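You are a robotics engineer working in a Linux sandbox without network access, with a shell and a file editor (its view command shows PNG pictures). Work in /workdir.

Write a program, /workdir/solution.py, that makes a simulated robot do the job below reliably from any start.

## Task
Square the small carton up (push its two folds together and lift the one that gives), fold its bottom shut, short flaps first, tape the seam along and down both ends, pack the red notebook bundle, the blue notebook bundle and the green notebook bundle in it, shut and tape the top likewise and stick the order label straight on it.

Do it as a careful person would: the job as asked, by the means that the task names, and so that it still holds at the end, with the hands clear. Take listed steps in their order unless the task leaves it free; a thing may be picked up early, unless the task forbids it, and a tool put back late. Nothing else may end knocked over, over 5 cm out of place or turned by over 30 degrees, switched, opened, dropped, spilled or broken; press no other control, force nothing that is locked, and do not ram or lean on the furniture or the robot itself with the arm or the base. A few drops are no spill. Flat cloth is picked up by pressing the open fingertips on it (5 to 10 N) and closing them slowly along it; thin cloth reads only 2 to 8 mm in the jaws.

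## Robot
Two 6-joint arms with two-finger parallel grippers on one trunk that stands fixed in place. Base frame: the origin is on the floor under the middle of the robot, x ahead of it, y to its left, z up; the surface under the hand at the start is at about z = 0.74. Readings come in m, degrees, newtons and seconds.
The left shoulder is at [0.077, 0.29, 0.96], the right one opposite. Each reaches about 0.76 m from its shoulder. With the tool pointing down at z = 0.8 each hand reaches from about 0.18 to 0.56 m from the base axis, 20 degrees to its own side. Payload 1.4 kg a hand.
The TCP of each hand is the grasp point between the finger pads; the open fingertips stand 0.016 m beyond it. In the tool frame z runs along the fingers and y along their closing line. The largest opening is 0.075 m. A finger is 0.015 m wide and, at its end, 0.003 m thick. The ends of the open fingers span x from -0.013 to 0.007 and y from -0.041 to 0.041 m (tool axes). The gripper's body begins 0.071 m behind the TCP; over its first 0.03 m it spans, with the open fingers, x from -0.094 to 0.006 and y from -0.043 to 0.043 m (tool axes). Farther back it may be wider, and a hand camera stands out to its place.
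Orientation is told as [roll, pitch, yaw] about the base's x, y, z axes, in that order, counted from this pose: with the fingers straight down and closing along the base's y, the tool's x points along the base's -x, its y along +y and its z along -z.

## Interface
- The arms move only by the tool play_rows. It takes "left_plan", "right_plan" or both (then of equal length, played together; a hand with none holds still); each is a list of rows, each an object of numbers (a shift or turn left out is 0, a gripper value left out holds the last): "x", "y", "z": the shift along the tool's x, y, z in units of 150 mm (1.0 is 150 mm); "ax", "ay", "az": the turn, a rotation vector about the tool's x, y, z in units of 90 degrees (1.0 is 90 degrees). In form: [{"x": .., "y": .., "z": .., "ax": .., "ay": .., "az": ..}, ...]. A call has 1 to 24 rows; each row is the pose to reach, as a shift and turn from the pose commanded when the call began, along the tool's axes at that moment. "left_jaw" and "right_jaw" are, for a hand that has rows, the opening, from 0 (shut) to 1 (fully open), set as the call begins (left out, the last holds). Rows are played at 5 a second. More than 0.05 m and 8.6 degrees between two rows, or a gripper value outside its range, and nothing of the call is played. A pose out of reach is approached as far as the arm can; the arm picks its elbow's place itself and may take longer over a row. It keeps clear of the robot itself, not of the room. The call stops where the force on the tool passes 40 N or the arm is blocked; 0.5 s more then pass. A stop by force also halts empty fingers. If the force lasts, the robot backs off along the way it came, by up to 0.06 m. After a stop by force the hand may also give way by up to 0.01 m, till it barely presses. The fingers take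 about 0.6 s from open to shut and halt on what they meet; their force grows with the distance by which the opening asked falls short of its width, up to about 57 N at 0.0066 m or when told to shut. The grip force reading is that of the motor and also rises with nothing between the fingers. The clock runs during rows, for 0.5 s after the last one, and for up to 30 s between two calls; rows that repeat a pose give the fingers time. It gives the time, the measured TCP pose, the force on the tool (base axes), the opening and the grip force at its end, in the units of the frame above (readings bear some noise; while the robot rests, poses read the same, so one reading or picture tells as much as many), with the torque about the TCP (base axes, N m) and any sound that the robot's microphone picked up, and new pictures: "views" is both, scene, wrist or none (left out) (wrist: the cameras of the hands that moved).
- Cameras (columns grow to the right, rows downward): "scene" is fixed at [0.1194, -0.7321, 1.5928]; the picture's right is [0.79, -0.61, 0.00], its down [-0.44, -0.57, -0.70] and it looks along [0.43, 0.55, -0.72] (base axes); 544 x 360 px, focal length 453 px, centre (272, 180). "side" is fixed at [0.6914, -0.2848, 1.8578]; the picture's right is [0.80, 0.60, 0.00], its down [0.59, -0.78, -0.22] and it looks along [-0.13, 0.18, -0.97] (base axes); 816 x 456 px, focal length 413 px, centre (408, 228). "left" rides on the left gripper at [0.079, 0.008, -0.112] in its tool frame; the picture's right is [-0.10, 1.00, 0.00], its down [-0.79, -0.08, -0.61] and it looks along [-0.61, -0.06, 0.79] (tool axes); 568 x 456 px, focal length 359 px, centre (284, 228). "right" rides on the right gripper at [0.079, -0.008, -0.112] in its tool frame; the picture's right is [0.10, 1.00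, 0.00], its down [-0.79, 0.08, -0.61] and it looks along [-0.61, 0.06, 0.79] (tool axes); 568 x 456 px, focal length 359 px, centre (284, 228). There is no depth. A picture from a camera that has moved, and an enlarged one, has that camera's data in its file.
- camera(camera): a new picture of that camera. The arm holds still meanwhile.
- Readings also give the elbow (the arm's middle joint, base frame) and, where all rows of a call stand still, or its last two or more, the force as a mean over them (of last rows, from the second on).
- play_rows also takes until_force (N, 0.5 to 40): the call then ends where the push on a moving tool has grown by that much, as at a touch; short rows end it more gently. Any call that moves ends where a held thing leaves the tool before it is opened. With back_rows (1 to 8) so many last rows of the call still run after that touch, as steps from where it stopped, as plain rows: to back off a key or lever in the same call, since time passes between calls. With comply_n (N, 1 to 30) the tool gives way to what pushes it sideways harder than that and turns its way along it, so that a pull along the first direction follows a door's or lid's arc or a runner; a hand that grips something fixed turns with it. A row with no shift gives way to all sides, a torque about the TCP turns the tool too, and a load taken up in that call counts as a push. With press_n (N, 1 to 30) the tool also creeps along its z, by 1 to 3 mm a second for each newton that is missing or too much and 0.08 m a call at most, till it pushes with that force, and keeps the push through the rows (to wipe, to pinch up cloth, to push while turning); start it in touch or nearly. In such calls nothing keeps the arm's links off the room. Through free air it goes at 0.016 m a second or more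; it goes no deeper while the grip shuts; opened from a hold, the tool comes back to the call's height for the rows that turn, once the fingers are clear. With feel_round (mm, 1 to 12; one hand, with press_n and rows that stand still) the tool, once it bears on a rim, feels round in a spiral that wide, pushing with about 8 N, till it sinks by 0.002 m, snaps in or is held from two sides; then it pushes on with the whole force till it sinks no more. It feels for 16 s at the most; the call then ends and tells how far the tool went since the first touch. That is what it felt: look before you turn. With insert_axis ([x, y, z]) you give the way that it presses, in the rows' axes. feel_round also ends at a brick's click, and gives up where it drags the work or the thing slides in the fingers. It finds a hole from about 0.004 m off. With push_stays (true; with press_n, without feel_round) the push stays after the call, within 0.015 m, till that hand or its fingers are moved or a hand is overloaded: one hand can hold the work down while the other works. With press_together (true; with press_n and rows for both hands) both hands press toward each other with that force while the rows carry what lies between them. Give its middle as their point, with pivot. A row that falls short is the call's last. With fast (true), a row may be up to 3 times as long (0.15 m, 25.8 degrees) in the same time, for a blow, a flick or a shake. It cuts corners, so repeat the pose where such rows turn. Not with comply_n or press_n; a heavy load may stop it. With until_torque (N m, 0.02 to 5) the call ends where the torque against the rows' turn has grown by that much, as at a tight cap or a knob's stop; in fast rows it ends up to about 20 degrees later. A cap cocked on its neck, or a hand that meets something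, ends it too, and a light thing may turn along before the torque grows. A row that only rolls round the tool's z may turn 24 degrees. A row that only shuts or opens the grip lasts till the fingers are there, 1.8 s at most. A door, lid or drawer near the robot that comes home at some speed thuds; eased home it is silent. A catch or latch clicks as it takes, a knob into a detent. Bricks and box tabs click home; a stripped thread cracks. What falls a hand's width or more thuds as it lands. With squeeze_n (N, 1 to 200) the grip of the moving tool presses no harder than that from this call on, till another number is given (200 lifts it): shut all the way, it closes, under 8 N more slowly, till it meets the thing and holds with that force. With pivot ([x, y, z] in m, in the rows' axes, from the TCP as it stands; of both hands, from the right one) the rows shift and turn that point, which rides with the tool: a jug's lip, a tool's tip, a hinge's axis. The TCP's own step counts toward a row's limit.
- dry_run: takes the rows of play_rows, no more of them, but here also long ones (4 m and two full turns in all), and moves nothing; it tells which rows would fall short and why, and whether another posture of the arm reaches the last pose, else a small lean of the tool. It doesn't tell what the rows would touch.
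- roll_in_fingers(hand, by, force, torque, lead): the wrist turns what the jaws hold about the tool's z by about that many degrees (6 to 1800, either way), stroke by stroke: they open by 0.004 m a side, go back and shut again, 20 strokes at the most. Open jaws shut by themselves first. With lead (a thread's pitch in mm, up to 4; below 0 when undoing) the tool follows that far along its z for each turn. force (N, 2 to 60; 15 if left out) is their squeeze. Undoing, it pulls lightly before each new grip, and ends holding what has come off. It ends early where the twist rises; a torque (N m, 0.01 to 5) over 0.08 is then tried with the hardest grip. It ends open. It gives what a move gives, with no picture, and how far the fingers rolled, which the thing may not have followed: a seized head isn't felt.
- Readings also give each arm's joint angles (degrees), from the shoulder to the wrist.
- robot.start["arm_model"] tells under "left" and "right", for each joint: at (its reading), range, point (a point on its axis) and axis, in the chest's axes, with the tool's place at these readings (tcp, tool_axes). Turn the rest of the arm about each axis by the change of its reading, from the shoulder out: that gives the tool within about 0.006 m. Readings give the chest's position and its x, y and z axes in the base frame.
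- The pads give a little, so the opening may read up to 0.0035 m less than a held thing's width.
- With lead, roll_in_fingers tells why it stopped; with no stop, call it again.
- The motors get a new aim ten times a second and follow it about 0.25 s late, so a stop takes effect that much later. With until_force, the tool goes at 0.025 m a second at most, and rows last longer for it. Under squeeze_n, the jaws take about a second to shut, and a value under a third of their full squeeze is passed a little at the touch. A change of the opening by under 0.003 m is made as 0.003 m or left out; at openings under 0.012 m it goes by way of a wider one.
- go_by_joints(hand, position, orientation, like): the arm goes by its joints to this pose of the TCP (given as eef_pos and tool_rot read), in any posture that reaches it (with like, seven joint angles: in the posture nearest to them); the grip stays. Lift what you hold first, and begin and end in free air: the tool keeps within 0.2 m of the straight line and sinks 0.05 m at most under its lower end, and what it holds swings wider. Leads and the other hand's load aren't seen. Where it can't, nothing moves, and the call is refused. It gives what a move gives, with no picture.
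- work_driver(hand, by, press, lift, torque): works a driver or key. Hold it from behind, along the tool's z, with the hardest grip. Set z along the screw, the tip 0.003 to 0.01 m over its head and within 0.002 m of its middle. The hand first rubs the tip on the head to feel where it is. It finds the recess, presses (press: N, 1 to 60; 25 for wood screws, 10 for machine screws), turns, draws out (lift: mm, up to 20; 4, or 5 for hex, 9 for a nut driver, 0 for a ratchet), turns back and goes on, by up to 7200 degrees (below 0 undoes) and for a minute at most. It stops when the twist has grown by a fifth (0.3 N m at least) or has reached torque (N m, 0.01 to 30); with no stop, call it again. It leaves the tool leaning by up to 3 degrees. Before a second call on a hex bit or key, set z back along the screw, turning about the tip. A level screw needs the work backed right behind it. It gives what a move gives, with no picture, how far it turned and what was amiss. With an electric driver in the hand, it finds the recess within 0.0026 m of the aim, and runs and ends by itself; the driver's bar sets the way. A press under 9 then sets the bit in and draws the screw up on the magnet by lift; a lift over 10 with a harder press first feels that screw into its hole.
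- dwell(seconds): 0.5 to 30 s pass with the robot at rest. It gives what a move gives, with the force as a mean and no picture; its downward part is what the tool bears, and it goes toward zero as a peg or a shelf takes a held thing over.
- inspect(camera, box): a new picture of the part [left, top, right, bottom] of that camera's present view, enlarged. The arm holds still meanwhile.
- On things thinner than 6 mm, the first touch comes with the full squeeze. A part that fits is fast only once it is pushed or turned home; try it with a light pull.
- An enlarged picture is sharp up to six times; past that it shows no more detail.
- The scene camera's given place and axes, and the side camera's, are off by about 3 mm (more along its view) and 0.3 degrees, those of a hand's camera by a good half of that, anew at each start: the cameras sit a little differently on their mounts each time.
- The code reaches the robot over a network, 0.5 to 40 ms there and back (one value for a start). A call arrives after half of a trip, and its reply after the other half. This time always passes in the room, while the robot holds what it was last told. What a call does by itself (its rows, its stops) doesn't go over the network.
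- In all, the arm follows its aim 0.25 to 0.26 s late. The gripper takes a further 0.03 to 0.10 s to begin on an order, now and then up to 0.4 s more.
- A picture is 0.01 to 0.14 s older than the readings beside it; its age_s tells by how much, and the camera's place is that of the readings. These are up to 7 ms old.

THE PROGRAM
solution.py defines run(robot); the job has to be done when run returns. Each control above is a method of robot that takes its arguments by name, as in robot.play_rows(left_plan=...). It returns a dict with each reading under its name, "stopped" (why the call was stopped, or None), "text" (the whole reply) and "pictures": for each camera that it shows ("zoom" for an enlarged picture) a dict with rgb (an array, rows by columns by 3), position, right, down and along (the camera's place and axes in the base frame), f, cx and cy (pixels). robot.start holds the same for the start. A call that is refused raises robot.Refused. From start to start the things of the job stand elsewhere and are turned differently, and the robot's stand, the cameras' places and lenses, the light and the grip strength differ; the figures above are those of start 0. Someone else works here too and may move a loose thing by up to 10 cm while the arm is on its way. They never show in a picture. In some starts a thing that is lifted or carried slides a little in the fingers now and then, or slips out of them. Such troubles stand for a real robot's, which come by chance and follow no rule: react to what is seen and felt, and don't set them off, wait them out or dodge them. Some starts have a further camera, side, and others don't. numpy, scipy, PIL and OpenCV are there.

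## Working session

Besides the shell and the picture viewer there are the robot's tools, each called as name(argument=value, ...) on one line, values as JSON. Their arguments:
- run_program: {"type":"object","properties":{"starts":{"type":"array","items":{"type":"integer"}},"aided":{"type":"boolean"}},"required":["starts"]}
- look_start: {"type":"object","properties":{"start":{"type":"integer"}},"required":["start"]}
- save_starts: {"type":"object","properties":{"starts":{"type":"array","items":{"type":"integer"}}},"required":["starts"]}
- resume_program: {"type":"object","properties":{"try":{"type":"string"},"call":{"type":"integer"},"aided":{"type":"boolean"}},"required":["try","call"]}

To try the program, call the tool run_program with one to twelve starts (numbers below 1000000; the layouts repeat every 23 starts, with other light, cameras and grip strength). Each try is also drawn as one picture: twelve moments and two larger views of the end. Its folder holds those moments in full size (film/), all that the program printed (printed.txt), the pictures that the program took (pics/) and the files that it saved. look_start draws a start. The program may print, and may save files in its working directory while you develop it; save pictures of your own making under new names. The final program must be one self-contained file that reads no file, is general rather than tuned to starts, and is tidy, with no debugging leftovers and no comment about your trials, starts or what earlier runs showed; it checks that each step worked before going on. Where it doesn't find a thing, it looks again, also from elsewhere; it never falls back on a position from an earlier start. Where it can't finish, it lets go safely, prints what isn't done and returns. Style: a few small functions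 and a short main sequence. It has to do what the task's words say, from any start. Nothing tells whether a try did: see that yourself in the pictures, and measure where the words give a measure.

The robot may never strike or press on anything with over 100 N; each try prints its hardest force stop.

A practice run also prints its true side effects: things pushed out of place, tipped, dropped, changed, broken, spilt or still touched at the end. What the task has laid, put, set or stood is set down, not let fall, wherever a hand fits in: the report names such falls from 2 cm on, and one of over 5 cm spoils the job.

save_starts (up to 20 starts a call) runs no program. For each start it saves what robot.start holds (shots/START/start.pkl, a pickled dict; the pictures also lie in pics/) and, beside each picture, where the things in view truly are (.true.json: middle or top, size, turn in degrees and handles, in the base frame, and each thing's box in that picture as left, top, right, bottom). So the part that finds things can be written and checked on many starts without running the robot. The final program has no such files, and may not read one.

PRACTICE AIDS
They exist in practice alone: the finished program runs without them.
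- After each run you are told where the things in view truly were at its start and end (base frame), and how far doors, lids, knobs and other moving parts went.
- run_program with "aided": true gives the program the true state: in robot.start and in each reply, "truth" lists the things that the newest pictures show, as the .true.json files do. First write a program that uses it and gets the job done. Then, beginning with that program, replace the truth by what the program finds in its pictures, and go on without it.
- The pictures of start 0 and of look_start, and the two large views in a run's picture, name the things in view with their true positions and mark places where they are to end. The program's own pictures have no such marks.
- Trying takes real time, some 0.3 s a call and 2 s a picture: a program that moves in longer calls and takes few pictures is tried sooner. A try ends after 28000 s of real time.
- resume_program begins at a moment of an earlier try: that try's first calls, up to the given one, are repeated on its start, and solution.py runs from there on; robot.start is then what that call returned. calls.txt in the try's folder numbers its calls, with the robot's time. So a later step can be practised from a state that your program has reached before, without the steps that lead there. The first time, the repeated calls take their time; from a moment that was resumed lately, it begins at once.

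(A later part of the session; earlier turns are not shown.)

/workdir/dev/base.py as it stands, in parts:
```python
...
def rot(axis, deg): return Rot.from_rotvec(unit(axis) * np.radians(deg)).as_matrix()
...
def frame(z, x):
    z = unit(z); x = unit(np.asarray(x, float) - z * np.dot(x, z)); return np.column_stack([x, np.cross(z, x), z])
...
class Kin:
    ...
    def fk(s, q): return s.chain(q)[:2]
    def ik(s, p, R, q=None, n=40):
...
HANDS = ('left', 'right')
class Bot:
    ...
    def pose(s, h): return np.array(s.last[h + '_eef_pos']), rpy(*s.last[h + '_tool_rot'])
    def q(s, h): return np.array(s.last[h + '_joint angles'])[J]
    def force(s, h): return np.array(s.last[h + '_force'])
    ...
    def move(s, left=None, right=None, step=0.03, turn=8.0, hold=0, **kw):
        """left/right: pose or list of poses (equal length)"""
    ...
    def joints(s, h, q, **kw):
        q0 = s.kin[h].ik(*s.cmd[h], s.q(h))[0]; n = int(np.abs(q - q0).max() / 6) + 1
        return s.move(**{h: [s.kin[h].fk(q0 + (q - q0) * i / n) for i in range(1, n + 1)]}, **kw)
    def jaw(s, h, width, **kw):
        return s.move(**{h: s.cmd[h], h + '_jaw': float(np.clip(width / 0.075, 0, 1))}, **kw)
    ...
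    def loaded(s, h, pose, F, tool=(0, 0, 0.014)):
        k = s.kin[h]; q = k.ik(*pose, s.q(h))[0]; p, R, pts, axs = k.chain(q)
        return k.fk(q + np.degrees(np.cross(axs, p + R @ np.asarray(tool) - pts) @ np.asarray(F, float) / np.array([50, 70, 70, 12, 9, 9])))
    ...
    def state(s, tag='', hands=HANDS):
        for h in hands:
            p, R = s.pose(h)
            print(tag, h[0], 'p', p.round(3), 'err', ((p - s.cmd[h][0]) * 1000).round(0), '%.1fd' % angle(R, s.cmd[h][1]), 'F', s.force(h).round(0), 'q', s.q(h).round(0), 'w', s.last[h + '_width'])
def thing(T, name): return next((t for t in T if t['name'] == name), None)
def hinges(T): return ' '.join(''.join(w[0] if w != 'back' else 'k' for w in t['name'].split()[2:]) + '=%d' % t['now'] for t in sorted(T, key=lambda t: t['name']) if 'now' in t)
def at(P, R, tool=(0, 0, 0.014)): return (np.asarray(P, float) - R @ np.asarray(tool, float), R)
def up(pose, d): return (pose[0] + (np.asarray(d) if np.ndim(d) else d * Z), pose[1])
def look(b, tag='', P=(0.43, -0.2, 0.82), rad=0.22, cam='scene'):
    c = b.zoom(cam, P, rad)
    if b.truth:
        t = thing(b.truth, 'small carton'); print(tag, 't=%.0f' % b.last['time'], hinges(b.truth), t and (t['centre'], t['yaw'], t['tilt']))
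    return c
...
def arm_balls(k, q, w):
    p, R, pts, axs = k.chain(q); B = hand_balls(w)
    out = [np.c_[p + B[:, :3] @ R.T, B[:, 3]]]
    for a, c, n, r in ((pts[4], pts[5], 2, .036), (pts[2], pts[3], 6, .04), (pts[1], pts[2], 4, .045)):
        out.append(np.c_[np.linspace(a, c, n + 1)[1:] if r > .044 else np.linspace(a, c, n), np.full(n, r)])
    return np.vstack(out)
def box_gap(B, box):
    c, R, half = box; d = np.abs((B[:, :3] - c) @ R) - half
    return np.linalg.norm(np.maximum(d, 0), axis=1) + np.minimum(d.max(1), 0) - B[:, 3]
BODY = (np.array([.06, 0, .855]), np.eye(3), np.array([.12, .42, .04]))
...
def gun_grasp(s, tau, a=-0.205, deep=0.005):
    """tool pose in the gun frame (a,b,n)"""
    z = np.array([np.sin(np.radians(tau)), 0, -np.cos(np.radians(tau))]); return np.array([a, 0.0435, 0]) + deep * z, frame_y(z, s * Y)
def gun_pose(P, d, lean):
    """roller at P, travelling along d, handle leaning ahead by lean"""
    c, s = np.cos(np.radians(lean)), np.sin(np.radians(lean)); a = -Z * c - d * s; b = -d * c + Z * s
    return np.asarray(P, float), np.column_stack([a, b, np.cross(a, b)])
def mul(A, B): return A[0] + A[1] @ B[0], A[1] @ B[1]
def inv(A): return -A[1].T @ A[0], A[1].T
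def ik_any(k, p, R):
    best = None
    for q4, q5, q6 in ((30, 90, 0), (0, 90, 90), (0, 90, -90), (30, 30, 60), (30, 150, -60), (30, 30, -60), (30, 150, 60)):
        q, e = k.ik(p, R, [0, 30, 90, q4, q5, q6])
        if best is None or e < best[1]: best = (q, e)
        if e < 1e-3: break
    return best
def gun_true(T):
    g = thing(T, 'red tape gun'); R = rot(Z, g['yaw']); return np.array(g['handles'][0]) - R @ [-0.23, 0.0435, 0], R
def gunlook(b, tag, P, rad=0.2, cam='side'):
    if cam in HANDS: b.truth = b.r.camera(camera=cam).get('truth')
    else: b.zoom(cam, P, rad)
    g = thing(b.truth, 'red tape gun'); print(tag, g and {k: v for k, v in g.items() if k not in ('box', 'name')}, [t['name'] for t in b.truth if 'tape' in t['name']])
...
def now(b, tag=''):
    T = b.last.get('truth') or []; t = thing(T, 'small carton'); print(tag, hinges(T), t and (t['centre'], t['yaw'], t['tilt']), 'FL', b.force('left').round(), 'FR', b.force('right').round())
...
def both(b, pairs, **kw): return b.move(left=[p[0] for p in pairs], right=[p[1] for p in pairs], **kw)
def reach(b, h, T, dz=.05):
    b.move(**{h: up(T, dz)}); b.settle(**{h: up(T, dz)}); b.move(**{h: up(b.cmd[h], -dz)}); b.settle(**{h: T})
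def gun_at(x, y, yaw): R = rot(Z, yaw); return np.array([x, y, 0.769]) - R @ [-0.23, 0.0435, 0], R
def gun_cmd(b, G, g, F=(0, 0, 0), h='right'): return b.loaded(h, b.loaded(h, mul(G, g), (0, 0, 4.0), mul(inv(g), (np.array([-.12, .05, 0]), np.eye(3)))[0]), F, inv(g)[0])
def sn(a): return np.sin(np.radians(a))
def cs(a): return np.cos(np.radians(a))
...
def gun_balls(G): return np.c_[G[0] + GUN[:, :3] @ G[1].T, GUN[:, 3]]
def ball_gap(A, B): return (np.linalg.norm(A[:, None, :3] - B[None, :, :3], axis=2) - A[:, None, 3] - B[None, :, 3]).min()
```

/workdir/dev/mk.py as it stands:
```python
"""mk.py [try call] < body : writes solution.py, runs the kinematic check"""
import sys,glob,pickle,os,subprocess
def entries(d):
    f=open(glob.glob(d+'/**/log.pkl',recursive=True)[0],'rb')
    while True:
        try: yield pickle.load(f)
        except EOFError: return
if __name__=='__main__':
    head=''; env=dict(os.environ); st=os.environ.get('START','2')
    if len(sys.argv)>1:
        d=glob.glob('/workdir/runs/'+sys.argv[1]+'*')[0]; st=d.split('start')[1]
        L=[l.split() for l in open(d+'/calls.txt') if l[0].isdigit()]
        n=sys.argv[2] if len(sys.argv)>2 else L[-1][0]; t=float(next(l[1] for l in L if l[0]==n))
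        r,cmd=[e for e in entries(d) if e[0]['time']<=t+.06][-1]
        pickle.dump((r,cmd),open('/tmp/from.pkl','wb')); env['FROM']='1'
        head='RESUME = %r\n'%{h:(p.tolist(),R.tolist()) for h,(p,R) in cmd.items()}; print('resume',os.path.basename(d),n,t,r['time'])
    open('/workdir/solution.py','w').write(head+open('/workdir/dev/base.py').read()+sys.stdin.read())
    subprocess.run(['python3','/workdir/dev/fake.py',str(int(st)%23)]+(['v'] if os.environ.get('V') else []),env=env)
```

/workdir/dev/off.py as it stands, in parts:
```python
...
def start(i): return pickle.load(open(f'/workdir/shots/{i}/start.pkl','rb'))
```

resume_program(try="039_start2", call=116, aided=true)

```text
start 2: the program ran to its end; ended at 202 s after 9 calls; force stops 0; side effects: order carton back bottom is still touched; order carton front bottom is still touched; picture: runs/047_start2/film.png
truly, at the start (base frame, m): small carton middle [0.435, -0.145, 0.742], turned -90.0 degrees; notebook bundle middle [0.307, 0.012, 0.786], turned 97.0 degrees; small carton inside top [0.385, -0.145, 0.823], turned -90.0 degrees; notebook bundle middle [0.405, 0.132, 0.786], turned -90.0 degrees; notebook bundle middle [0.492, 0.283, 0.786], turned 27.0 degrees; order label middle [0.59, 0.1, 0.815], turned -90.0 degrees; small carton left bottom flap middle [0.343, -0.115, 0.748], turned to 0.0 degrees (shut 90.0, open 0.0); small carton front bottom flap middle [0.339, -0.145, 0.742], turned to 0.0 degrees (shut 90.0, open 0.0); small carton left wall middle [0.435, -0.115, 0.748], turned to 2.0 degrees (shut 90.0, open 0.0); small carton back bottom flap middle [0.339, -0.305, 0.751], turned to 0.0 degrees (shut 90.0, open 0.0); small carton left top flap middle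 [0.527, -0.115, 0.748], turned to 0.0 degrees (shut 90.0, open 0.0); small carton right bottom flap middle [0.343, -0.335, 0.745], turned to -0.0 degrees (shut 90.0, open 0.0); small carton back wall middle [0.435, -0.305, 0.751], turned to 178.0 degrees (shut 90.0, open 0.0); small carton front top flap middle [0.531, -0.145, 0.742], turned to 0.0 degrees (shut 90.0, open 0.0); label feeder middle [0.616, 0.1, 0.777], turned -90.0 degrees; small carton right wall middle [0.435, -0.335, 0.745], turned to 2.0 degrees (shut 90.0, open 0.0)
truly, at the end (base frame, m): small carton middle [0.405, -0.136, 0.876], turned -45.0 degrees; notebook bundle middle [0.333, 0.257, 0.786], turned 92.0 degrees; small carton inside top [0.463, -0.078, 0.926], turned -45.0 degrees; notebook bundle middle [0.405, 0.132, 0.786], turned -90.0 degrees; notebook bundle middle [0.492, 0.283, 0.786], turned 27.0 degrees; order label middle [0.59, 0.1, 0.815], turned -90.0 degrees; small carton left bottom flap middle [0.414, -0.031, 0.928], turned to 89.7 degrees (shut 90.0, open 0.0); small carton left wall middle [0.387, -0.001, 0.876], turned to 87.6 degrees (shut 90.0, open 0.0); small carton front bottom flap middle [0.434, -0.107, 0.933], turned to 88.7 degrees (shut 90.0, open 0.0); small carton back bottom flap middle [0.497, -0.054, 0.932], turned to 90.0 degrees (shut 90.0, open 0.0); small carton back wall middle [0.526, -0.025, 0.876], turned to 92.4 degrees (shut 90.0, open 0.0); small carton right bottom flap middle [0.517, -0.13, 0.928], turned to 89.7 degrees (shut 90.0, open 0.0); small carton left top flap middle [0.387, -0.001, 0.784], turned to 0.4 degrees (shut 90.0, open 0.0); small carton right wall middle [0.545, -0.16, 0.876], turned to 87.6 degrees (shut 90.0, open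 0.0); small carton front top flap middle [0.405, -0.136, 0.78], turned to -0.1 degrees (shut 90.0, open 0.0); small carton right top flap middle [0.545, -0.16, 0.784], turned to -0.0 degrees (shut 90.0, open 0.0)
truly, parts that move: small carton left bottom flap turns from 90 (shut) to 0 (open) degrees: 0 at the start, 0 to 90 on the way, 89.7 at the end; small carton front bottom flap turns from 90 (shut) to 0 (open) degrees: 0 at the start, 0 to 90.3 on the way, 88.7 at the end; small carton left wall turns from 90 (shut) to 0 (open) degrees: 2 at the start, 2 to 89.7 on the way, 87.6 at the end; small carton back bottom flap turns from 90 (shut) to 0 (open) degrees: 0 at the start, 0 to 90.3 on the way, 90 at the end; small carton left top flap turns from 90 (shut) to 0 (open) degrees: 0 at the start, 0 to 0.4 on the way, 0.4 at the end; small carton right bottom flap turns from 90 (shut) to 0 (open) degrees: -0 at the start, -0 to 90 on the way, 89.7 at the end; small carton back wall turns from 90 (shut) to 0 (open) degrees: 178 at the start, 90.3 to 178 on the way, 92.4 at the end; small carton front top flap turns from 90 (shut) to 0 (open) degrees: 0 at the start, -1.9 to 2.6 on the way, -0.1 at the end
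[ 0.3817 -0.0395  0.9337]
20 kbf=90 kw=92 fbf=90 ftf=-1 lbf=89 ltf=0 lw=87 rbf=89 rtf=0 rw=87 ([0.342, -0.137, 0.876], -74.0, 90) FL [ 2. -0. 10.] FR [-4. -2. -0.]
40 kbf=90 kw=92 fbf=88 ftf=-1 lbf=89 ltf=0 lw=87 rbf=89 rtf=0 rw=87 ([0.387, -0.143, 0.876], -56.0, 90) FL [2. 1. 9.] FR [-8. -1. -1.]
55 kbf=90 kw=92 fbf=88 ftf=-1 lbf=89 ltf=0 lw=87 rbf=89 rtf=0 rw=87 ([0.407, -0.135, 0.876], -45.0, 90) FL [0. 4. 8.] FR [-6. -1.  0.]
 l p [ 0.381 -0.031  0.946] err [ 40. -29.  67.] 16.2d F [0. 4. 8.] q [ 51.   8. 121.  -6. 107.  10.] w 0.0452
 r p [ 0.46  -0.2    0.902] err [-10.  -4.  -5.] 2.3d F [-6. -1.  0.] q [  11.   11.  116.   31.   68. -115.] w 0.0
 t=202 kbf=90 kw=92 fbf=88 ftf=0 lbf=89 ltf=0 lw=87 rbf=89 rtf=0 rw=87 ([0.405, -0.136, 0.876], -45.0, 90)
[('small carton left wall', [0.387, -0.001, 0.876]), ('small carton back wall', [0.526, -0.025, 0.876]), ('small carton right wall', [0.545, -0.16, 0.876])]
```

```bash
cd /workdir && cat >> dev/base.py <<'E'
def gun_fit(t, G):
    from scipy.optimize import least_squares
    def mk(x): return G[0] + x[:3], Rot.from_rotvec(x[3:]).as_matrix() @ G[1]
    def res(x):
        p, R = mk(x); a = R[:, 0]
        return np.r_[(p + R @ [-.137, .06, 0] - t['centre']) * 1e3, (p + R @ [-.23, .0435, 0] - t['handles'][0]) * 1e3, np.degrees(np.arccos(R[2, 2])) - t['tilt'], 57 * (a[1] * cs(t['yaw']) - a[0] * sn(t['yaw'])), x[3:] * 2]
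    return mk(least_squares(res, np.zeros(6)).x)
def real(b): return type(b.r).__name__ != 'Fake'
def gaps(b, g=None):
    B = {h: arm_balls(b.kin[h], b.q(h), b.last[h + '_width']) for h in HANDS}
    if g is not None: B['right'] = np.vstack([B['right'], gun_balls(mul(b.pose('right'), inv(g)))])
    return 'gap %.0f body %.0f' % (1e3 * ball_gap(B['left'], B['right']), 1e3 * min(box_gap(B[h], BODY).min() for h in HANDS))
E
cat > /tmp/b.py <<'E'
def run(robot):
    b = Bot(robot); c0 = np.array([.385, -.111, .934]); u0 = rot(Z, 3) @ Y; w0 = rot(Z, 3) @ X
    piv = c0 + .075 * u0; pl = np.array([.3817, -.0395, .9337])
    def st(a, F, gap=0):
        Q = rot(Z, a); u, w = Q @ u0, Q @ w0
        Q = rot(Z, a - 13); RL = frame(-Z * cs(56) - Q @ u0 * sn(56), Q @ u0); RR = frame(-Z * cs(30) + Q @ w0 * sn(30), -Q @ u0)
        return b.loaded('left', at(pl, RL), -9 * Z), b.loaded('right', at(piv - .165 * u - (.083 + gap) * w - .04 * Z, RR), F * w)
    b.move(right=st(50, 0, .02)[1])
    both(b, [st(k, 2) for k in (55, 60, 65, 69)], step=.01); now(b); b.state()
    b.move(right=[up(st(55, 0, .06)[1], .03), up(st(55, 0, .1)[1], .1)])
    h = 'right'; g = gun_grasp(-1, 20, a=-0.19, deep=0.003); G = gun_at(.29, -.68, 25); T = mul(G, g)
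    b.joints(h, ik_any(b.kin[h], *up(mul(G, gun_grasp(1, 20, -.2)), .2))[0], right_jaw=1); gunlook(b, 'gun', None, cam=h)
    if real(b) and thing(b.truth, 'red tape gun'): G = gun_true(b.truth); T = mul(G, g)
    b.joints(h, ik_any(b.kin[h], *up(T, .15))[0]); reach(b, h, T); b.jaw(h, 0, hold=3); b.state('shut', [h])
    b.move(right=gun_cmd(b, up(G, .2), g))
    u = rot(Z, 57) @ Y; c = np.array([.475, -.06, .934])
    b.move(right=[gun_cmd(b, gun_pose(c - .19 * u + z * Z, u, 0), g) for z in (.0, -.05)]); b.state('ready', [h]); look(b, P=c, cam='side', rad=.25)
    print([(t['name'], t['centre']) for t in b.truth if 'wall' in t['name']], gaps(b, g))
E
cat /tmp/b.py | V=1 python3 dev/mk.py 047 | tail -4 | cut -c1-200
```

```text
 t=202 kbf=0 kw=178 fbf=0 ftf=0 lbf=0 ltf=0 lw=2 rbf=0 rw=2 ([0.435, -0.145, 0.742], -90.0, 0)
[('small carton left wall', [0.435, -0.115, 0.748]), ('small carton back wall', [0.435, -0.305, 0.751]), ('small carton right wall', [0.435, -0.335, 0.745])] gap 184 body -5
fake ok
resume 047_start2 125 202.1 202.0
```

resume_program(try="047_start2", call=125, aided=true)

```text
start 2: the program ran to its end; ended at 232 s after 16 calls; force stops 1, the hardest at 42 N; side effects: order carton front bottom is still touched; tape gun is still touched; picture: runs/048_start2/film.png
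truly, at the start (base frame, m): small carton middle [0.435, -0.145, 0.742], turned -90.0 degrees; notebook bundle middle [0.307, 0.012, 0.786], turned 97.0 degrees; small carton inside top [0.385, -0.145, 0.823], turned -90.0 degrees; notebook bundle middle [0.405, 0.132, 0.786], turned -90.0 degrees; notebook bundle middle [0.492, 0.283, 0.786], turned 27.0 degrees; order label middle [0.59, 0.1, 0.815], turned -90.0 degrees; small carton left bottom flap middle [0.343, -0.115, 0.748], turned to 0.0 degrees (shut 90.0, open 0.0); small carton front bottom flap middle [0.339, -0.145, 0.742], turned to 0.0 degrees (shut 90.0, open 0.0); small carton left wall middle [0.435, -0.115, 0.748], turned to 2.0 degrees (shut 90.0, open 0.0); small carton back bottom flap middle [0.339, -0.305, 0.751], turned to 0.0 degrees (shut 90.0, open 0.0); small carton left top flap middle [0.527, -0.115, 0.748], turned to 0.0 degrees (shut 90.0, open 0.0); small carton right bottom flap middle [0.343, -0.335, 0.745], turned to -0.0 degrees (shut 90.0, open 0.0); small carton back wall middle [0.435, -0.305, 0.751], turned to 178.0 degrees (shut 90.0, open 0.0); small carton front top flap middle [0.531, -0.145, 0.742], turned to 0.0 degrees (shut 90.0, open 0.0); label feeder middle [0.616, 0.1, 0.777], turned -90.0 degrees; small carton right wall middle [0.435, -0.335, 0.745], turned to 2.0 degrees (shut 90.0, open 0.0)
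truly, at the end (base frame, m): small carton middle [0.428, -0.124, 0.876], turned -32.0 degrees; notebook bundle middle [0.333, 0.257, 0.786], turned 92.0 degrees; small carton inside top [0.471, -0.055, 0.926], turned -32.0 degrees; notebook bundle middle [0.405, 0.132, 0.786], turned -90.0 degrees; notebook bundle middle [0.492, 0.283, 0.786], turned 27.0 degrees; order label middle [0.59, 0.1, 0.815], turned -90.0 degrees; small carton left bottom flap middle [0.413, -0.02, 0.929], turned to 89.2 degrees (shut 90.0, open 0.0); red tape gun middle [0.341, -0.294, 0.784], turned 171.0 degrees; small carton front bottom flap middle [0.448, -0.092, 0.947], turned to 68.6 degrees (shut 90.0, open 0.0); small carton left wall middle [0.38, 0.003, 0.876], turned to 87.6 degrees (shut 90.0, open 0.0); small carton back bottom flap middle [0.503, -0.017, 0.957], turned to 52.8 degrees (shut 90.0, open 0.0); small carton right bottom flap middle [0.535, -0.093, 0.929], turned to 88.8 degrees (shut 90.0, open 0.0); small carton front top flap middle [0.428, -0.124, 0.78], turned to 0.6 degrees (shut 90.0, open 0.0); small carton back wall middle [0.52, 0.011, 0.876], turned to 92.4 degrees (shut 90.0, open 0.0); small carton left top flap middle [0.38, 0.003, 0.784], turned to 0.4 degrees (shut 90.0, open 0.0); small carton right wall middle [0.569, -0.116, 0.876], turned to 87.6 degrees (shut 90.0, open 0.0)
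truly, parts that move: small carton left bottom flap turns from 90 (shut) to 0 (open) degrees: 0 at the start, 0 to 90 on the way, 89.2 at the end; small carton front bottom flap turns from 90 (shut) to 0 (open) degrees: 0 at the start, 0 to 90.3 on the way, 68.6 at the end; small carton left wall turns from 90 (shut) to 0 (open) degrees: 2 at the start, 2 to 89.7 on the way, 87.6 at the end; small carton back bottom flap turns from 90 (shut) to 0 (open) degrees: 0 at the start, 0 to 90.3 on the way, 52.8 at the end; small carton left top flap turns from 90 (shut) to 0 (open) degrees: 0 at the start, 0 to 0.4 on the way, 0.4 at the end; small carton right bottom flap turns from 90 (shut) to 0 (open) degrees: -0 at the start, -0 to 90 on the way, 88.8 at the end; small carton back wall turns from 90 (shut) to 0 (open) degrees: 178 at the start, 90.3 to 178 on the way, 92.4 at the end; small carton front top flap turns from 90 (shut) to 0 (open) degrees: 0 at the start, -1.9 to 2.6 on the way, 0.6 at the end
 kbf=90 kw=92 fbf=88 ftf=0 lbf=89 ltf=0 lw=87 rbf=89 rtf=0 rw=87 ([0.427, -0.122, 0.876], -32.0, 90) FL [-0.  5.  9.] FR [-5. -2. -0.]
 l p [ 0.382 -0.028  0.946] err [ 40. -27.  67.] 16.1d F [-0.  5.  9.] q [ 51.   8. 121.  -5. 109.  11.] w 0.0452
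 r p [ 0.496 -0.176  0.903] err [ -7. -12.  -3.] 2.8d F [-5. -2. -0.] q [  13.   19.  106.   33.   70. -116.] w 0.0
gun {'centre': [0.366, -0.627, 0.769], 'size': [0.307, 0.125, 0.058], 'yaw': 24.0, 'tilt': 0, 'foot_top_z': [0.74, 0.798], 'handles': [[0.288, -0.68, 0.769]]} ['red tape gun']
shut r p [ 0.326 -0.664  0.766] err [ 1. -3.  6.] 1.1d F [-0. -1.  2.] q [-66.  53.  85.  43.  70.  90.] w 0.0217
  STOPPED stopped in row 21 (right hand): the force on the tool passed its limit at 42 N (the readings are from after the stop); the commanded pose is now the measured one
ready r p [ 0.398 -0.284  0.776] err [0. 0. 0.] 0.0d F [8. 1. 3.] q [ -9.  75.  52.  91.  62. -13.] w 0.0217
 t=232 kbf=52 kw=92 fbf=68 ftf=0 lbf=89 ltf=0 lw=87 rbf=88 rw=87 ([0.428, -0.124, 0.876], -32.0, 90)
[('small carton left wall', [0.38, 0.003, 0.876]), ('small carton back wall', [0.52, 0.011, 0.876]), ('small carton right wall', [0.569, -0.116, 0.876])] gap 225 body 32
```

```bash
cd /workdir && tail -18 runs/048_start2/calls.txt | cut -c1-160; python3 - <<'E'
import sys; sys.path.insert(0,'dev')
from off import *; import mk
for r,c in mk.entries('runs/048_start2'):
    print(r['time'], np.array(r['right_eef_pos']), c['right'][0], np.array(r['right_joint angles'])[J], r['left_eef_pos'], r['left_tool_rot'], hinges(r['truth'])[:20])
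E
```

```text
124 202.0 s camera
125 202.1 s inspect
126 203.0 s play_rows
127 205.8 s play_rows
128 207.8 s play_rows
129 212.7 s play_rows
130 212.8 s camera
131 218.2 s play_rows
132 220.0 s play_rows
133 221.3 s play_rows
134 222.0 s play_rows
135 223.1 s play_rows
136 223.8 s play_rows
137 225.6 s play_rows
138 227.7 s play_rows
139 232.4 s play_rows
140 232.4 s camera
141 232.4 s inspect
203.0 [ 0.4462 -0.2241  0.9119] [ 0.4455 -0.2222  0.9061] [  10.8    3.1  124.6   25.1   75.7 -115.5] [0.38, -0.0321, 0.9462] [0.7, -58.3, -32.2] kbf=90 kw=92 fbf=88 
205.8 [ 0.4965 -0.1764  0.9028] [ 0.5037 -0.1648  0.906 ] [  13.3   18.9  105.6   32.7   69.8 -115.6] [0.3818, -0.0285, 0.9464] [1.3, -58.2, -30.6] kbf=90 kw=92 fbf=88 
207.8 [ 0.41   -0.2875  0.9945] [ 0.4102 -0.2883  1.0006] [  -1.2   -6.6  112.3   52.6   69.9 -115.8] [0.3813, -0.0296, 0.9465] [1.2, -58.3, -30.6] kbf=90 ktf=0 kw=92 f
212.7 [ 0.3203 -0.6651  0.9664] [ 0.3187 -0.6666  0.9643] [-56.5  40.8  51.2  84.5  70.2 -81.7] [0.3813, -0.0296, 0.9466] [1.2, -58.3, -30.6] kbf=90 kw=92 fbf=88 
218.2 [ 0.3244 -0.6411  0.9284] [ 0.3236 -0.6422  0.9274] [-64.6  40.4  66.7  72.5  70.1  59.4] [0.3813, -0.0296, 0.9466] [1.2, -58.3, -30.6] kbf=90 kw=92 fbf=88 
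220.0 [ 0.3269 -0.6624  0.9164] [ 0.3255 -0.6633  0.9162] [-66.2  40.3  70.2  69.8  70.2  89. ] [0.3813, -0.0296, 0.9466] [1.2, -58.3, -30.6] kbf=90 kw=92 fbf=88 
221.3 [ 0.3267 -0.6662  0.8243] [ 0.3255 -0.6633  0.8162] [-66.4  46.1  81.9  51.3  70.1  89.2] [0.3813, -0.0297, 0.9466] [1.2, -58.3, -30.6] kbf=90 kw=92 fbf=88 
222.0 [ 0.3253 -0.6632  0.8163] [ 0.3245 -0.661   0.8097] [-66.5  46.9  82.4  50.9  70.1  89.2] [0.3813, -0.0296, 0.9466] [1.2, -58.3, -30.6] kbf=90 kw=92 fbf=88 
223.1 [ 0.3243 -0.6633  0.7665] [ 0.3245 -0.661   0.7597] [-66.6  52.5  84.6  43.1  70.1  89. ] [0.3813, -0.0297, 0.9466] [1.2, -58.3, -30.6] kbf=90 kw=92 fbf=88 
223.8 [ 0.3251 -0.6629  0.766 ] [ 0.3254 -0.661   0.7594] [-66.5  52.6  84.6  43.2  69.9  89.6] [0.3813, -0.0297, 0.9466] [1.2, -58.3, -30.6] kbf=90 kw=92 fbf=88 
225.6 [ 0.3261 -0.6641  0.7658] [ 0.3254 -0.661   0.7594] [-66.4  52.6  84.7  42.6  69.9  89.8] [0.3813, -0.0297, 0.9466] [1.2, -58.3, -30.6] kbf=90 kw=92 fbf=88 
227.7 [ 0.3262 -0.6635  0.9565] [ 0.3355 -0.6607  0.9873] [-66.2  40.1  61.2  79.3  70.5  90. ] [0.3811, -0.0298, 0.9465] [1.2, -58.3, -30.6] kbf=90 kw=92 fbf=88 
232.4 [ 0.3984 -0.2845  0.7755] [ 0.3984 -0.2845  0.7755] [ -9.1  75.2  52.5  90.9  62.3 -12.6] [0.3904, -0.0365, 0.9602] [-1.4, -62.2, -27.7] kbf=53 kw=92 fbf=68 
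```

View /workdir/runs/048_start2/film.png

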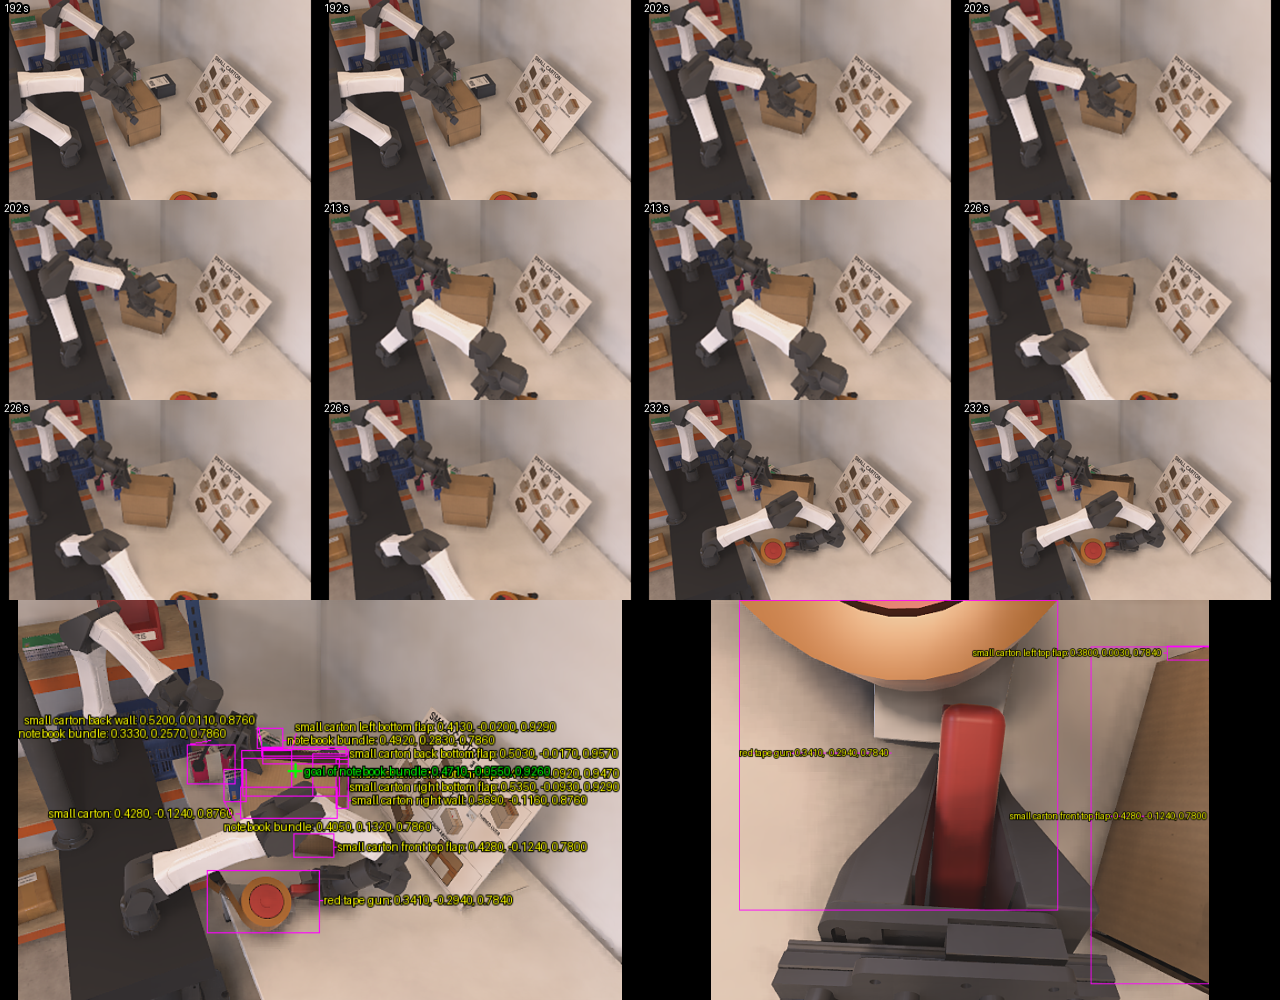

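```bash
cd /workdir && cat > /tmp/s.py <<'E'
import sys; sys.path.insert(0,'dev')
from off import *
st=start(2); K={h:Kin(st,h) for h in HANDS}; k=K['right']; g=gun_grasp(-1,20,-.19,.003)
for c,psi in (((.475,-.057),148),((.465,-.08),135),((.43,-.11),145),((.44,-.11),135),((.42,-.11),125)):
  u=rot(Z,psi)@X
  for top in (.934,.86):
    print(c,psi,top)
    for s,z,l in ((-.15,-.05,0),(-.15,-.05,8),(-.12,.03,8),(0,.012,20),(.12,.02,55),(.12,-.055,55)):
        G=gun_pose(np.r_[c,top]+s*u+z*Z,u,l); q,e=ik_any(k,*mul(G,g)); B=np.vstack([arm_balls(k,q,.02),gun_balls(G)])
        print('   ',s,z,l,q.round(),'%.3f'%e,'body %.0f'%(1e3*box_gap(B,BODY).min()))
E
python3 /tmp/s.py
```

```text
(0.475, -0.057) 148 0.934
    -0.15 -0.05 0 [  3.  42.  48.  32.  39. -26.] 0.000 body 69
    -0.15 -0.05 8 [  5.  32.  66.  21.  44. -30.] 0.000 body 76
    -0.12 0.03 8 [  8.  30.  49.  38.  46. -29.] 0.000 body 77
    0 0.012 20 [ 28.  -2.  98.  14.  68. -29.] 0.000 body 86
    0.12 0.02 55 [ 78.  -7. 122. -11. 126. -48.] 0.000 body 85
    0.12 -0.055 55 [ 78.  -1. 135. -30. 126. -48.] 0.000 body 86
(0.475, -0.057) 148 0.86
    -0.15 -0.05 0 [  3.  41.  68.  14.  39. -26.] 0.000 body 70
    -0.15 -0.05 8 [  5.  32.  82.   5.  44. -30.] 0.000 body 76
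    -0.12 0.03 8 [  8.  25.  75.  18.  46. -29.] 0.000 body 80
    0 0.012 20 [ 28.  -1. 115.  -3.  68. -29.] 0.000 body 86
    0.12 0.02 55 [ 78.  -1. 134. -30. 126. -48.] 0.000 body 86
    0.12 -0.055 55 [ 78.  12. 142. -50. 126. -48.] 0.000 body 28
(0.465, -0.08) 135 0.934
    -0.15 -0.05 0 [ -2.  24.  79.  15.  47. -20.] 0.000 body 80
    -0.15 -0.05 8 [  2.  17.  88.  10.  53. -24.] 0.000 body 83
    -0.12 0.03 8 [  5.  14.  73.  26.  55. -23.] 0.000 body 84
    0 0.012 20 [ 31.  -6. 102.  12.  84. -23.] 0.000 body 86
    0.12 0.02 55 [ 78.   5. 109.  -7. 139. -44.] 0.000 body 86
    0.12 -0.055 55 [ 78.  11. 121. -24. 139. -44.] 0.000 body 85
(0.465, -0.08) 135 0.86
    -0.15 -0.05 0 [ -2.  26.  93.  -1.  47. -20.] 0.000 body 79
    -0.15 -0.05 8 [  2.  20. 102.  -6.  53. -24.] 0.000 body 82
    -0.12 0.03 8 [  5.  12.  93.   9.  55. -23.] 0.000 body 84
    0 0.012 20 [ 31.  -6. 119.  -4.  84. -23.] 0.000 body 86
    0.12 0.02 55 [ 78.  11. 121. -24. 139. -44.] 0.000 body 85
    0.12 -0.055 55 [ 78.  21. 128. -42. 139. -44.] 0.000 body 24
(0.43, -0.11) 145 0.934
    -0.15 -0.05 0 [ -4.  27.  73.  26.  36. -30.] 0.000 body 79
    -0.15 -0.05 8 [ -2.  18.  86.  18.  41. -33.] 0.000 body 83
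    -0.12 0.03 8 [  1.  15.  72.  34.  43. -31.] 0.000 body 84
    0 0.012 20 [ 24. -16. 110.  16.  68. -29.] 0.000 body 83
    0.12 0.02 55 [ 86. -16. 129.  -6. 136. -45.] 0.000 body 83
    0.12 -0.055 55 [ 86. -10. 142. -26. 136. -45.] 0.000 body 85
(0.43, -0.11) 145 0.86
    -0.15 -0.05 0 [ -4.  28.  88.  10.  36. -30.] 0.000 body 78
    -0.15 -0.05 8 [ -2.  20. 100.   2.  41. -33.] 0.000 body 82
    -0.12 0.03 8 [  1.  12.  92.  16.  43. -31.] 0.000 body 84
    0 0.012 20 [ 24. -16. 127.  -1.  68. -29.] 0.000 body 83
    0.12 0.02 55 [ 86. -10. 142. -25. 136. -45.] 0.000 body 85
    0.12 -0.055 55 [ 86.   4. 151. -49. 136. -45.] 0.000 body 12
(0.44, -0.11) 135 0.934
    -0.15 -0.05 0 [ -6.  19.  85.  16.  43. -23.] 0.000 body 82
    -0.15 -0.05 8 [ -2.  12.  95.  11.  49. -27.] 0.000 body 85
    -0.12 0.03 8 [  1.   8.  80.  27.  52. -25.] 0.000 body 85
    0 0.012 20 [ 29. -14. 109.  14.  81. -24.] 0.000 body 84
    0.12 0.02 55 [ 82.  -2. 116.  -6. 142. -42.] 0.000 body 86
    0.12 -0.055 55 [ 82.   4. 128. -24. 142. -42.] 0.000 body 86
(0.44, -0.11) 135 0.86
    -0.15 -0.05 0 [ -6.  21.  99.  -0.  43. -23.] 0.000 body 81
    -0.15 -0.05 8 [ -2.  14. 108.  -6.  49. -27.] 0.000 body 84
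    -0.12 0.03 8 [  1.   7.  99.  10.  52. -25.] 0.000 body 85
    0 0.012 20 [ 29. -14. 126.  -3.  81. -24.] 0.000 body 84
    0.12 0.02 55 [ 82.   4. 128. -24. 142. -42.] 0.000 body 86
    0.12 -0.055 55 [ 82.  15. 136. -43. 142. -42.] 0.000 body 12
(0.42, -0.11) 125 0.934
    -0.15 -0.05 0 [ -8.   5. 103.   8.  50. -17.] 0.000 body 86
    -0.15 -0.05 8 [ -3.  -1. 109.   5.  58. -22.] 0.000 body 86
    -0.12 0.03 8 [  2.  -3.  94.  23.  62. -20.] 0.000 body 86
    0 0.012 20 [ 36. -16. 110.  15.  98. -18.] 0.000 body 83
    0.12 0.02 55 [ 81.  10. 101.   2. 151. -36.] 0.000 body 85
    0.12 -0.055 55 [ 81.  15. 113. -15. 151. -36.] 0.000 body 84
(0.42, -0.11) 125 0.86
    -0.15 -0.05 0 [ -8.   9. 116.  -9.  50. -17.] 0.000 body 85
    -0.15 -0.05 8 [ -3.   3. 123. -12.  58. -22.] 0.000 body 86
    -0.12 0.03 8 [  2.  -5. 112.   6.  62. -20.] 0.000 body 86
    0 0.012 20 [ 36. -16. 128.  -2.  98. -18.] 0.000 body 83
    0.12 0.02 55 [ 81.  15. 113. -14. 151. -36.] 0.000 body 84
    0.12 -0.055 55 [ 81.  24. 121. -31. 151. -36.] 0.000 body 12
```

```bash
cd /workdir && cat > /tmp/b.py <<'E'
def run(robot):
    b = Bot(robot); rng = np.random.default_rng(1); out = []
    q0 = {'left': np.array([-10, 0, 95, 40, 90, 0.]), 'right': np.array([-10, 0, 95, 40, 90, 0.])}
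    for h in HANDS: b.joints(h, q0[h])
    q = dict(q0)
    for i in range(26):
        amp = np.array([14, 16, 16, 25, 25, 25]); n = {h: q0[h] + rng.uniform(-1, 1, 6) * amp if i % 2 == 0 else q[h] + rng.uniform(-1, 1, 6) * 2.5 for h in HANDS}; k = 4 if i % 4 < 2 else 12
        b.move(**{h: [b.kin[h].fk(q[h] + (n[h] - q[h]) * j / k) for j in range(1, k + 1)] for h in HANDS})
        for h in HANDS: out.append((h, q[h], n[h], b.kin[h].ik(*b.pose(h), n[h])[0], b.q(h), b.pose(h), b.force(h), b.last[h + '_wrist_torque'], k))
        q = n
    import pickle; pickle.dump(out, open('fr.pkl', 'wb'))
E
cat /tmp/b.py | python3 dev/mk.py; python3 - <<'E'
import sys; sys.path.insert(0,'/workdir/dev')
from off import *
k=Kin(start(2),'left')
for q in ([-10,16,111,65,90,0],[-24,16,79,15,90,0],[4,16,111,65,90,0]): print(k.fk(np.array(q,float))[0])
print(start(2)['arm_model']['left']); print(start(3)['arm_model']['left'])
E
```

```text
fake ok
[0.288  0.3402 0.8882]
[0.5651 0.5249 1.1286]
[0.291  0.2838 0.8882]
{'at': [27.8, 10.0, 0.0, 88.9, 80.84, 89.46, 27.61], 'range': [[-148.0, 173.0], [-88.0, 118.0], [0.0, 0.0], [2.0, 175.0], [-88.0, 88.0], [2.0, 178.0], [-118.0, 118.0]], 'point': [[0.06, 0.3, -0.0409], [0.0777, 0.2907, 0.0], [0.0777, 0.2907, 0.0], [0.1182, 0.2693, 0.26], [0.3406, 0.152, 0.2814], [0.3758, 0.1335, 0.2075], [0.3409, 0.1515, 0.1721]], 'axis': [[0.0, 0.0, -1.0], [0.4664, 0.8846, 0.0], [0.0, 0.0, 0.0], [0.4664, 0.8846, 0.0], [0.4664, 0.8846, 0.0], [0.8846, -0.4664, 0.0046], [0.0004, 0.0105, 0.9999]], 'slides': [False, False, False, False, False, False, False], 'tcp': [0.2968, 0.1503, 0.0411], 'tool_axes': [[-1.0, 0.0032, 0.0003], [0.0032, 0.9999, -0.0105], [-0.0004, -0.0105, -0.9999]]}
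{'at': [26.14, 7.3, 0.0, 91.91, 80.6, 89.7, 26.07], 'range': [[-148.0, 173.0], [-88.0, 118.0], [0.0, 0.0], [2.0, 175.0], [-88.0, 88.0], [2.0, 178.0], [-118.0, 118.0]], 'point': [[0.06, 0.3, -0.0409], [0.0779, 0.2912, 0.0], [0.0779, 0.2912, 0.0], [0.108, 0.2764, 0.2619], [0.3338, 0.1656, 0.2819], [0.3695, 0.1481, 0.208], [0.334, 0.1653, 0.1726]], 'axis': [[0.0, 0.0, -1.0], [0.4405, 0.8977, 0.0], [0.0, 0.0, 0.0], [0.4405, 0.8977, 0.0], [0.4405, 0.8977, 0.0], [0.8977, -0.4405, 0.0034], [-0.0008, 0.0062, 1.0]], 'slides': [False, False, False, False, False, False, False], 'tcp': [0.2901, 0.1646, 0.0416], 'tool_axes': [[-1.0, 0.0012, -0.0008], [0.0012, 1.0, -0.0062], [0.0008, -0.0062, -1.0]]}
```

```bash
cd /workdir && sed -i "s/'left': np.array(\[-10,/'left': np.array([10,/" /tmp/b.py && cat /tmp/b.py | python3 dev/mk.py
```

```text
fake ok
```

run_program(starts=[2,5])

```text
start 2: the program ran to its end; ended at 67 s after 28 calls; force stops 0; side effects: none; picture: runs/049_start2/film.png
truly, at the start (base frame, m): small carton middle [0.435, -0.145, 0.742], turned -90.0 degrees; notebook bundle middle [0.307, 0.012, 0.786], turned 97.0 degrees; small carton inside top [0.385, -0.145, 0.823], turned -90.0 degrees; notebook bundle middle [0.405, 0.132, 0.786], turned -90.0 degrees; notebook bundle middle [0.492, 0.283, 0.786], turned 27.0 degrees; order label middle [0.59, 0.1, 0.815], turned -90.0 degrees; small carton left bottom flap middle [0.343, -0.115, 0.748], turned to 0.0 degrees (shut 90.0, open 0.0); small carton front bottom flap middle [0.339, -0.145, 0.742], turned to 0.0 degrees (shut 90.0, open 0.0); small carton left wall middle [0.435, -0.115, 0.748], turned to 2.0 degrees (shut 90.0, open 0.0); small carton back bottom flap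 middle [0.339, -0.305, 0.751], turned to 0.0 degrees (shut 90.0, open 0.0); small carton left top flap middle [0.527, -0.115, 0.748], turned to 0.0 degrees (shut 90.0, open 0.0); small carton right bottom flap middle [0.343, -0.335, 0.745], turned to -0.0 degrees (shut 90.0, open 0.0); small carton back wall middle [0.435, -0.305, 0.751], turned to 178.0 degrees (shut 90.0, open 0.0); small carton front top flap middle [0.531, -0.145, 0.742], turned to 0.0 degrees (shut 90.0, open 0.0); label feeder middle [0.616, 0.1, 0.777], turned -90.0 degrees; small carton right wall middle [0.435, -0.335, 0.745], turned to 2.0 degrees (shut 90.0, open 0.0)
truly, at the end (base frame, m): small carton middle [0.435, -0.145, 0.742], turned -90.0 degrees; notebook bundle middle [0.307, 0.012, 0.786], turned 97.0 degrees; small carton inside top [0.385, -0.145, 0.823], turned -90.0 degrees; notebook bundle middle [0.405, 0.132, 0.786], turned -90.0 degrees; notebook bundle middle [0.492, 0.283, 0.786], turned 27.0 degrees; order label middle [0.59, 0.1, 0.815], turned -90.0 degrees; small carton back wall middle [0.435, -0.305, 0.751], turned to 178.0 degrees (shut 90.0, open 0.0); small carton right wall middle [0.435, -0.335, 0.745], turned to 2.0 degrees (shut 90.0, open 0.0); small carton back top flap middle [0.531, -0.305, 0.751], turned to 0.0 degrees (shut 90.0, open 0.0); small carton right top flap middle [0.527, -0.335, 0.745], turned to -0.0 degrees (shut 90.0, open 0.0); small carton back bottom flap middle [0.339, -0.305, 0.751], turned to 0.0 degrees (shut 90.0, open 0.0); small carton right bottom flap middle [0.343, -0.335, 0.745], turned to -0.0 degrees (shut 90.0, open 0.0); small carton left wall middle [0.435, -0.115, 0.748], turned to 2.0 degrees (shut 90.0, open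 0.0); small carton front top flap middle [0.531, -0.145, 0.742], turned to 0.0 degrees (shut 90.0, open 0.0); small carton left top flap middle [0.527, -0.115, 0.748], turned to 0.0 degrees (shut 90.0, open 0.0); small carton front bottom flap middle [0.339, -0.145, 0.742], turned to 0.0 degrees (shut 90.0, open 0.0)
truly, parts that move: small carton left bottom flap turns from 90 (shut) to 0 (open) degrees: 0 at the start, 0 to 0 on the way, 0 at the end; small carton front bottom flap turns from 90 (shut) to 0 (open) degrees: 0 at the start, 0 to 0 on the way, 0 at the end; small carton left wall turns from 90 (shut) to 0 (open) degrees: 2 at the start, 2 to 2 on the way, 2 at the end; small carton back bottom flap turns from 90 (shut) to 0 (open) degrees: 0 at the start, 0 to 0 on the way, 0 at the end; small carton left top flap turns from 90 (shut) to 0 (open) degrees: 0 at the start, 0 to 0 on the way, 0 at the end; small carton right bottom flap turns from 90 (shut) to 0 (open) degrees: -0 at the start, -0 to -0 on the way, -0 at the end; small carton back wall turns from 90 (shut) to 0 (open) degrees: 178 at the start, 178 to 178 on the way, 178 at the end; small carton front top flap turns from 90 (shut) to 0 (open) degrees: 0 at the start, 0 to 0 on the way, 0 at the end

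start 5: the program ran to its end; ended at 67 s after 28 calls; force stops 0; side effects: none; picture: runs/049_start5/film.png
truly, at the start (base frame, m): small carton middle [0.47, -0.159, 0.742], turned -86.0 degrees; notebook bundle middle [0.351, 0.031, 0.786], turned 10.0 degrees; small carton inside top [0.421, -0.162, 0.823], turned -86.0 degrees; notebook bundle middle [0.39, 0.181, 0.786], turned -175.0 degrees; notebook bundle middle [0.502, 0.194, 0.786], turned -68.0 degrees; order label middle [0.552, 0.049, 0.815], turned -72.0 degrees; small carton left bottom flap middle [0.376, -0.135, 0.748], turned to 0.0 degrees (shut 90.0, open 0.0); small carton front bottom flap middle [0.374, -0.166, 0.742], turned to 0.0 degrees (shut 90.0, open 0.0); small carton left wall middle [0.468, -0.129, 0.748], turned to 2.0 degrees (shut 90.0, open 0.0); small carton back bottom flap middle [0.385, -0.325, 0.751], turned to 0.0 degrees (shut 90.0, open 0.0); small carton right bottom flap middle [0.391, -0.355, 0.745], turned to -0.0 degrees (shut 90.0, open 0.0); small carton left top flap middle [0.56, -0.122, 0.748], turned to 0.0 degrees (shut 90.0, open 0.0); small carton back wall middle [0.482, -0.318, 0.751], turned to 178.0 degrees (shut 90.0, open 0.0); small carton front top flap middle [0.566, -0.152, 0.742], turned to 0.0 degrees (shut 90.0, open 0.0); small carton right wall middle [0.484, -0.348, 0.745], turned to 2.0 degrees (shut 90.0, open 0.0); label feeder middle [0.576, 0.057, 0.777], turned -72.0 degrees
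truly, at the end (base frame, m): small carton middle [0.47, -0.159, 0.742], turned -86.0 degrees; notebook bundle middle [0.351, 0.031, 0.786], turned 10.0 degrees; small carton inside top [0.421, -0.162, 0.823], turned -86.0 degrees; notebook bundle middle [0.39, 0.181, 0.786], turned -175.0 degrees; notebook bundle middle [0.502, 0.194, 0.786], turned -68.0 degrees; order label middle [0.552, 0.049, 0.815], turned -72.0 degrees; small carton back wall middle [0.482, -0.318, 0.751], turned to 178.0 degrees (shut 90.0, open 0.0); small carton back bottom flap middle [0.385, -0.325, 0.751], turned to 0.0 degrees (shut 90.0, open 0.0); small carton right wall middle [0.484, -0.348, 0.745], turned to 2.0 degrees (shut 90.0, open 0.0); small carton right bottom flap middle [0.391, -0.355, 0.745], turned to -0.0 degrees (shut 90.0, open 0.0); small carton back top flap middle [0.578, -0.311, 0.751], turned to 0.0 degrees (shut 90.0, open 0.0); small carton right top flap middle [0.576, -0.342, 0.745], turned to -0.0 degrees (shut 90.0, open 0.0); small carton front bottom flap middle [0.374, -0.166, 0.742], turned to 0.0 degrees (shut 90.0, open 0.0); small carton left wall middle [0.468, -0.129, 0.748], turned to 2.0 degrees (shut 90.0, open 0.0); small carton left bottom flap middle [0.376, -0.135, 0.748], turned to 0.0 degrees (shut 90.0, open 0.0); small carton front top flap middle [0.566, -0.152, 0.742], turned to 0.0 degrees (shut 90.0, open 0.0)
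truly, parts that move: small carton left bottom flap turns from 90 (shut) to 0 (open) degrees: 0 at the start, 0 to 0 on the way, 0 at the end; small carton front bottom flap turns from 90 (shut) to 0 (open) degrees: 0 at the start, 0 to 0 on the way, 0 at the end; small carton left wall turns from 90 (shut) to 0 (open) degrees: 2 at the start, 2 to 2 on the way, 2 at the end; small carton back bottom flap turns from 90 (shut) to 0 (open) degrees: 0 at the start, 0 to 0 on the way, 0 at the end; small carton right bottom flap turns from 90 (shut) to 0 (open) degrees: -0 at the start, -0 to -0 on the way, -0 at the end; small carton left top flap turns from 90 (shut) to 0 (open) degrees: 0 at the start, 0 to 0 on the way, 0 at the end; small carton back wall turns from 90 (shut) to 0 (open) degrees: 178 at the start, 178 to 178 on the way, 178 at the end; small carton front top flap turns from 90 (shut) to 0 (open) degrees: 0 at the start, 0 to 0 on the way, 0 at the end
```

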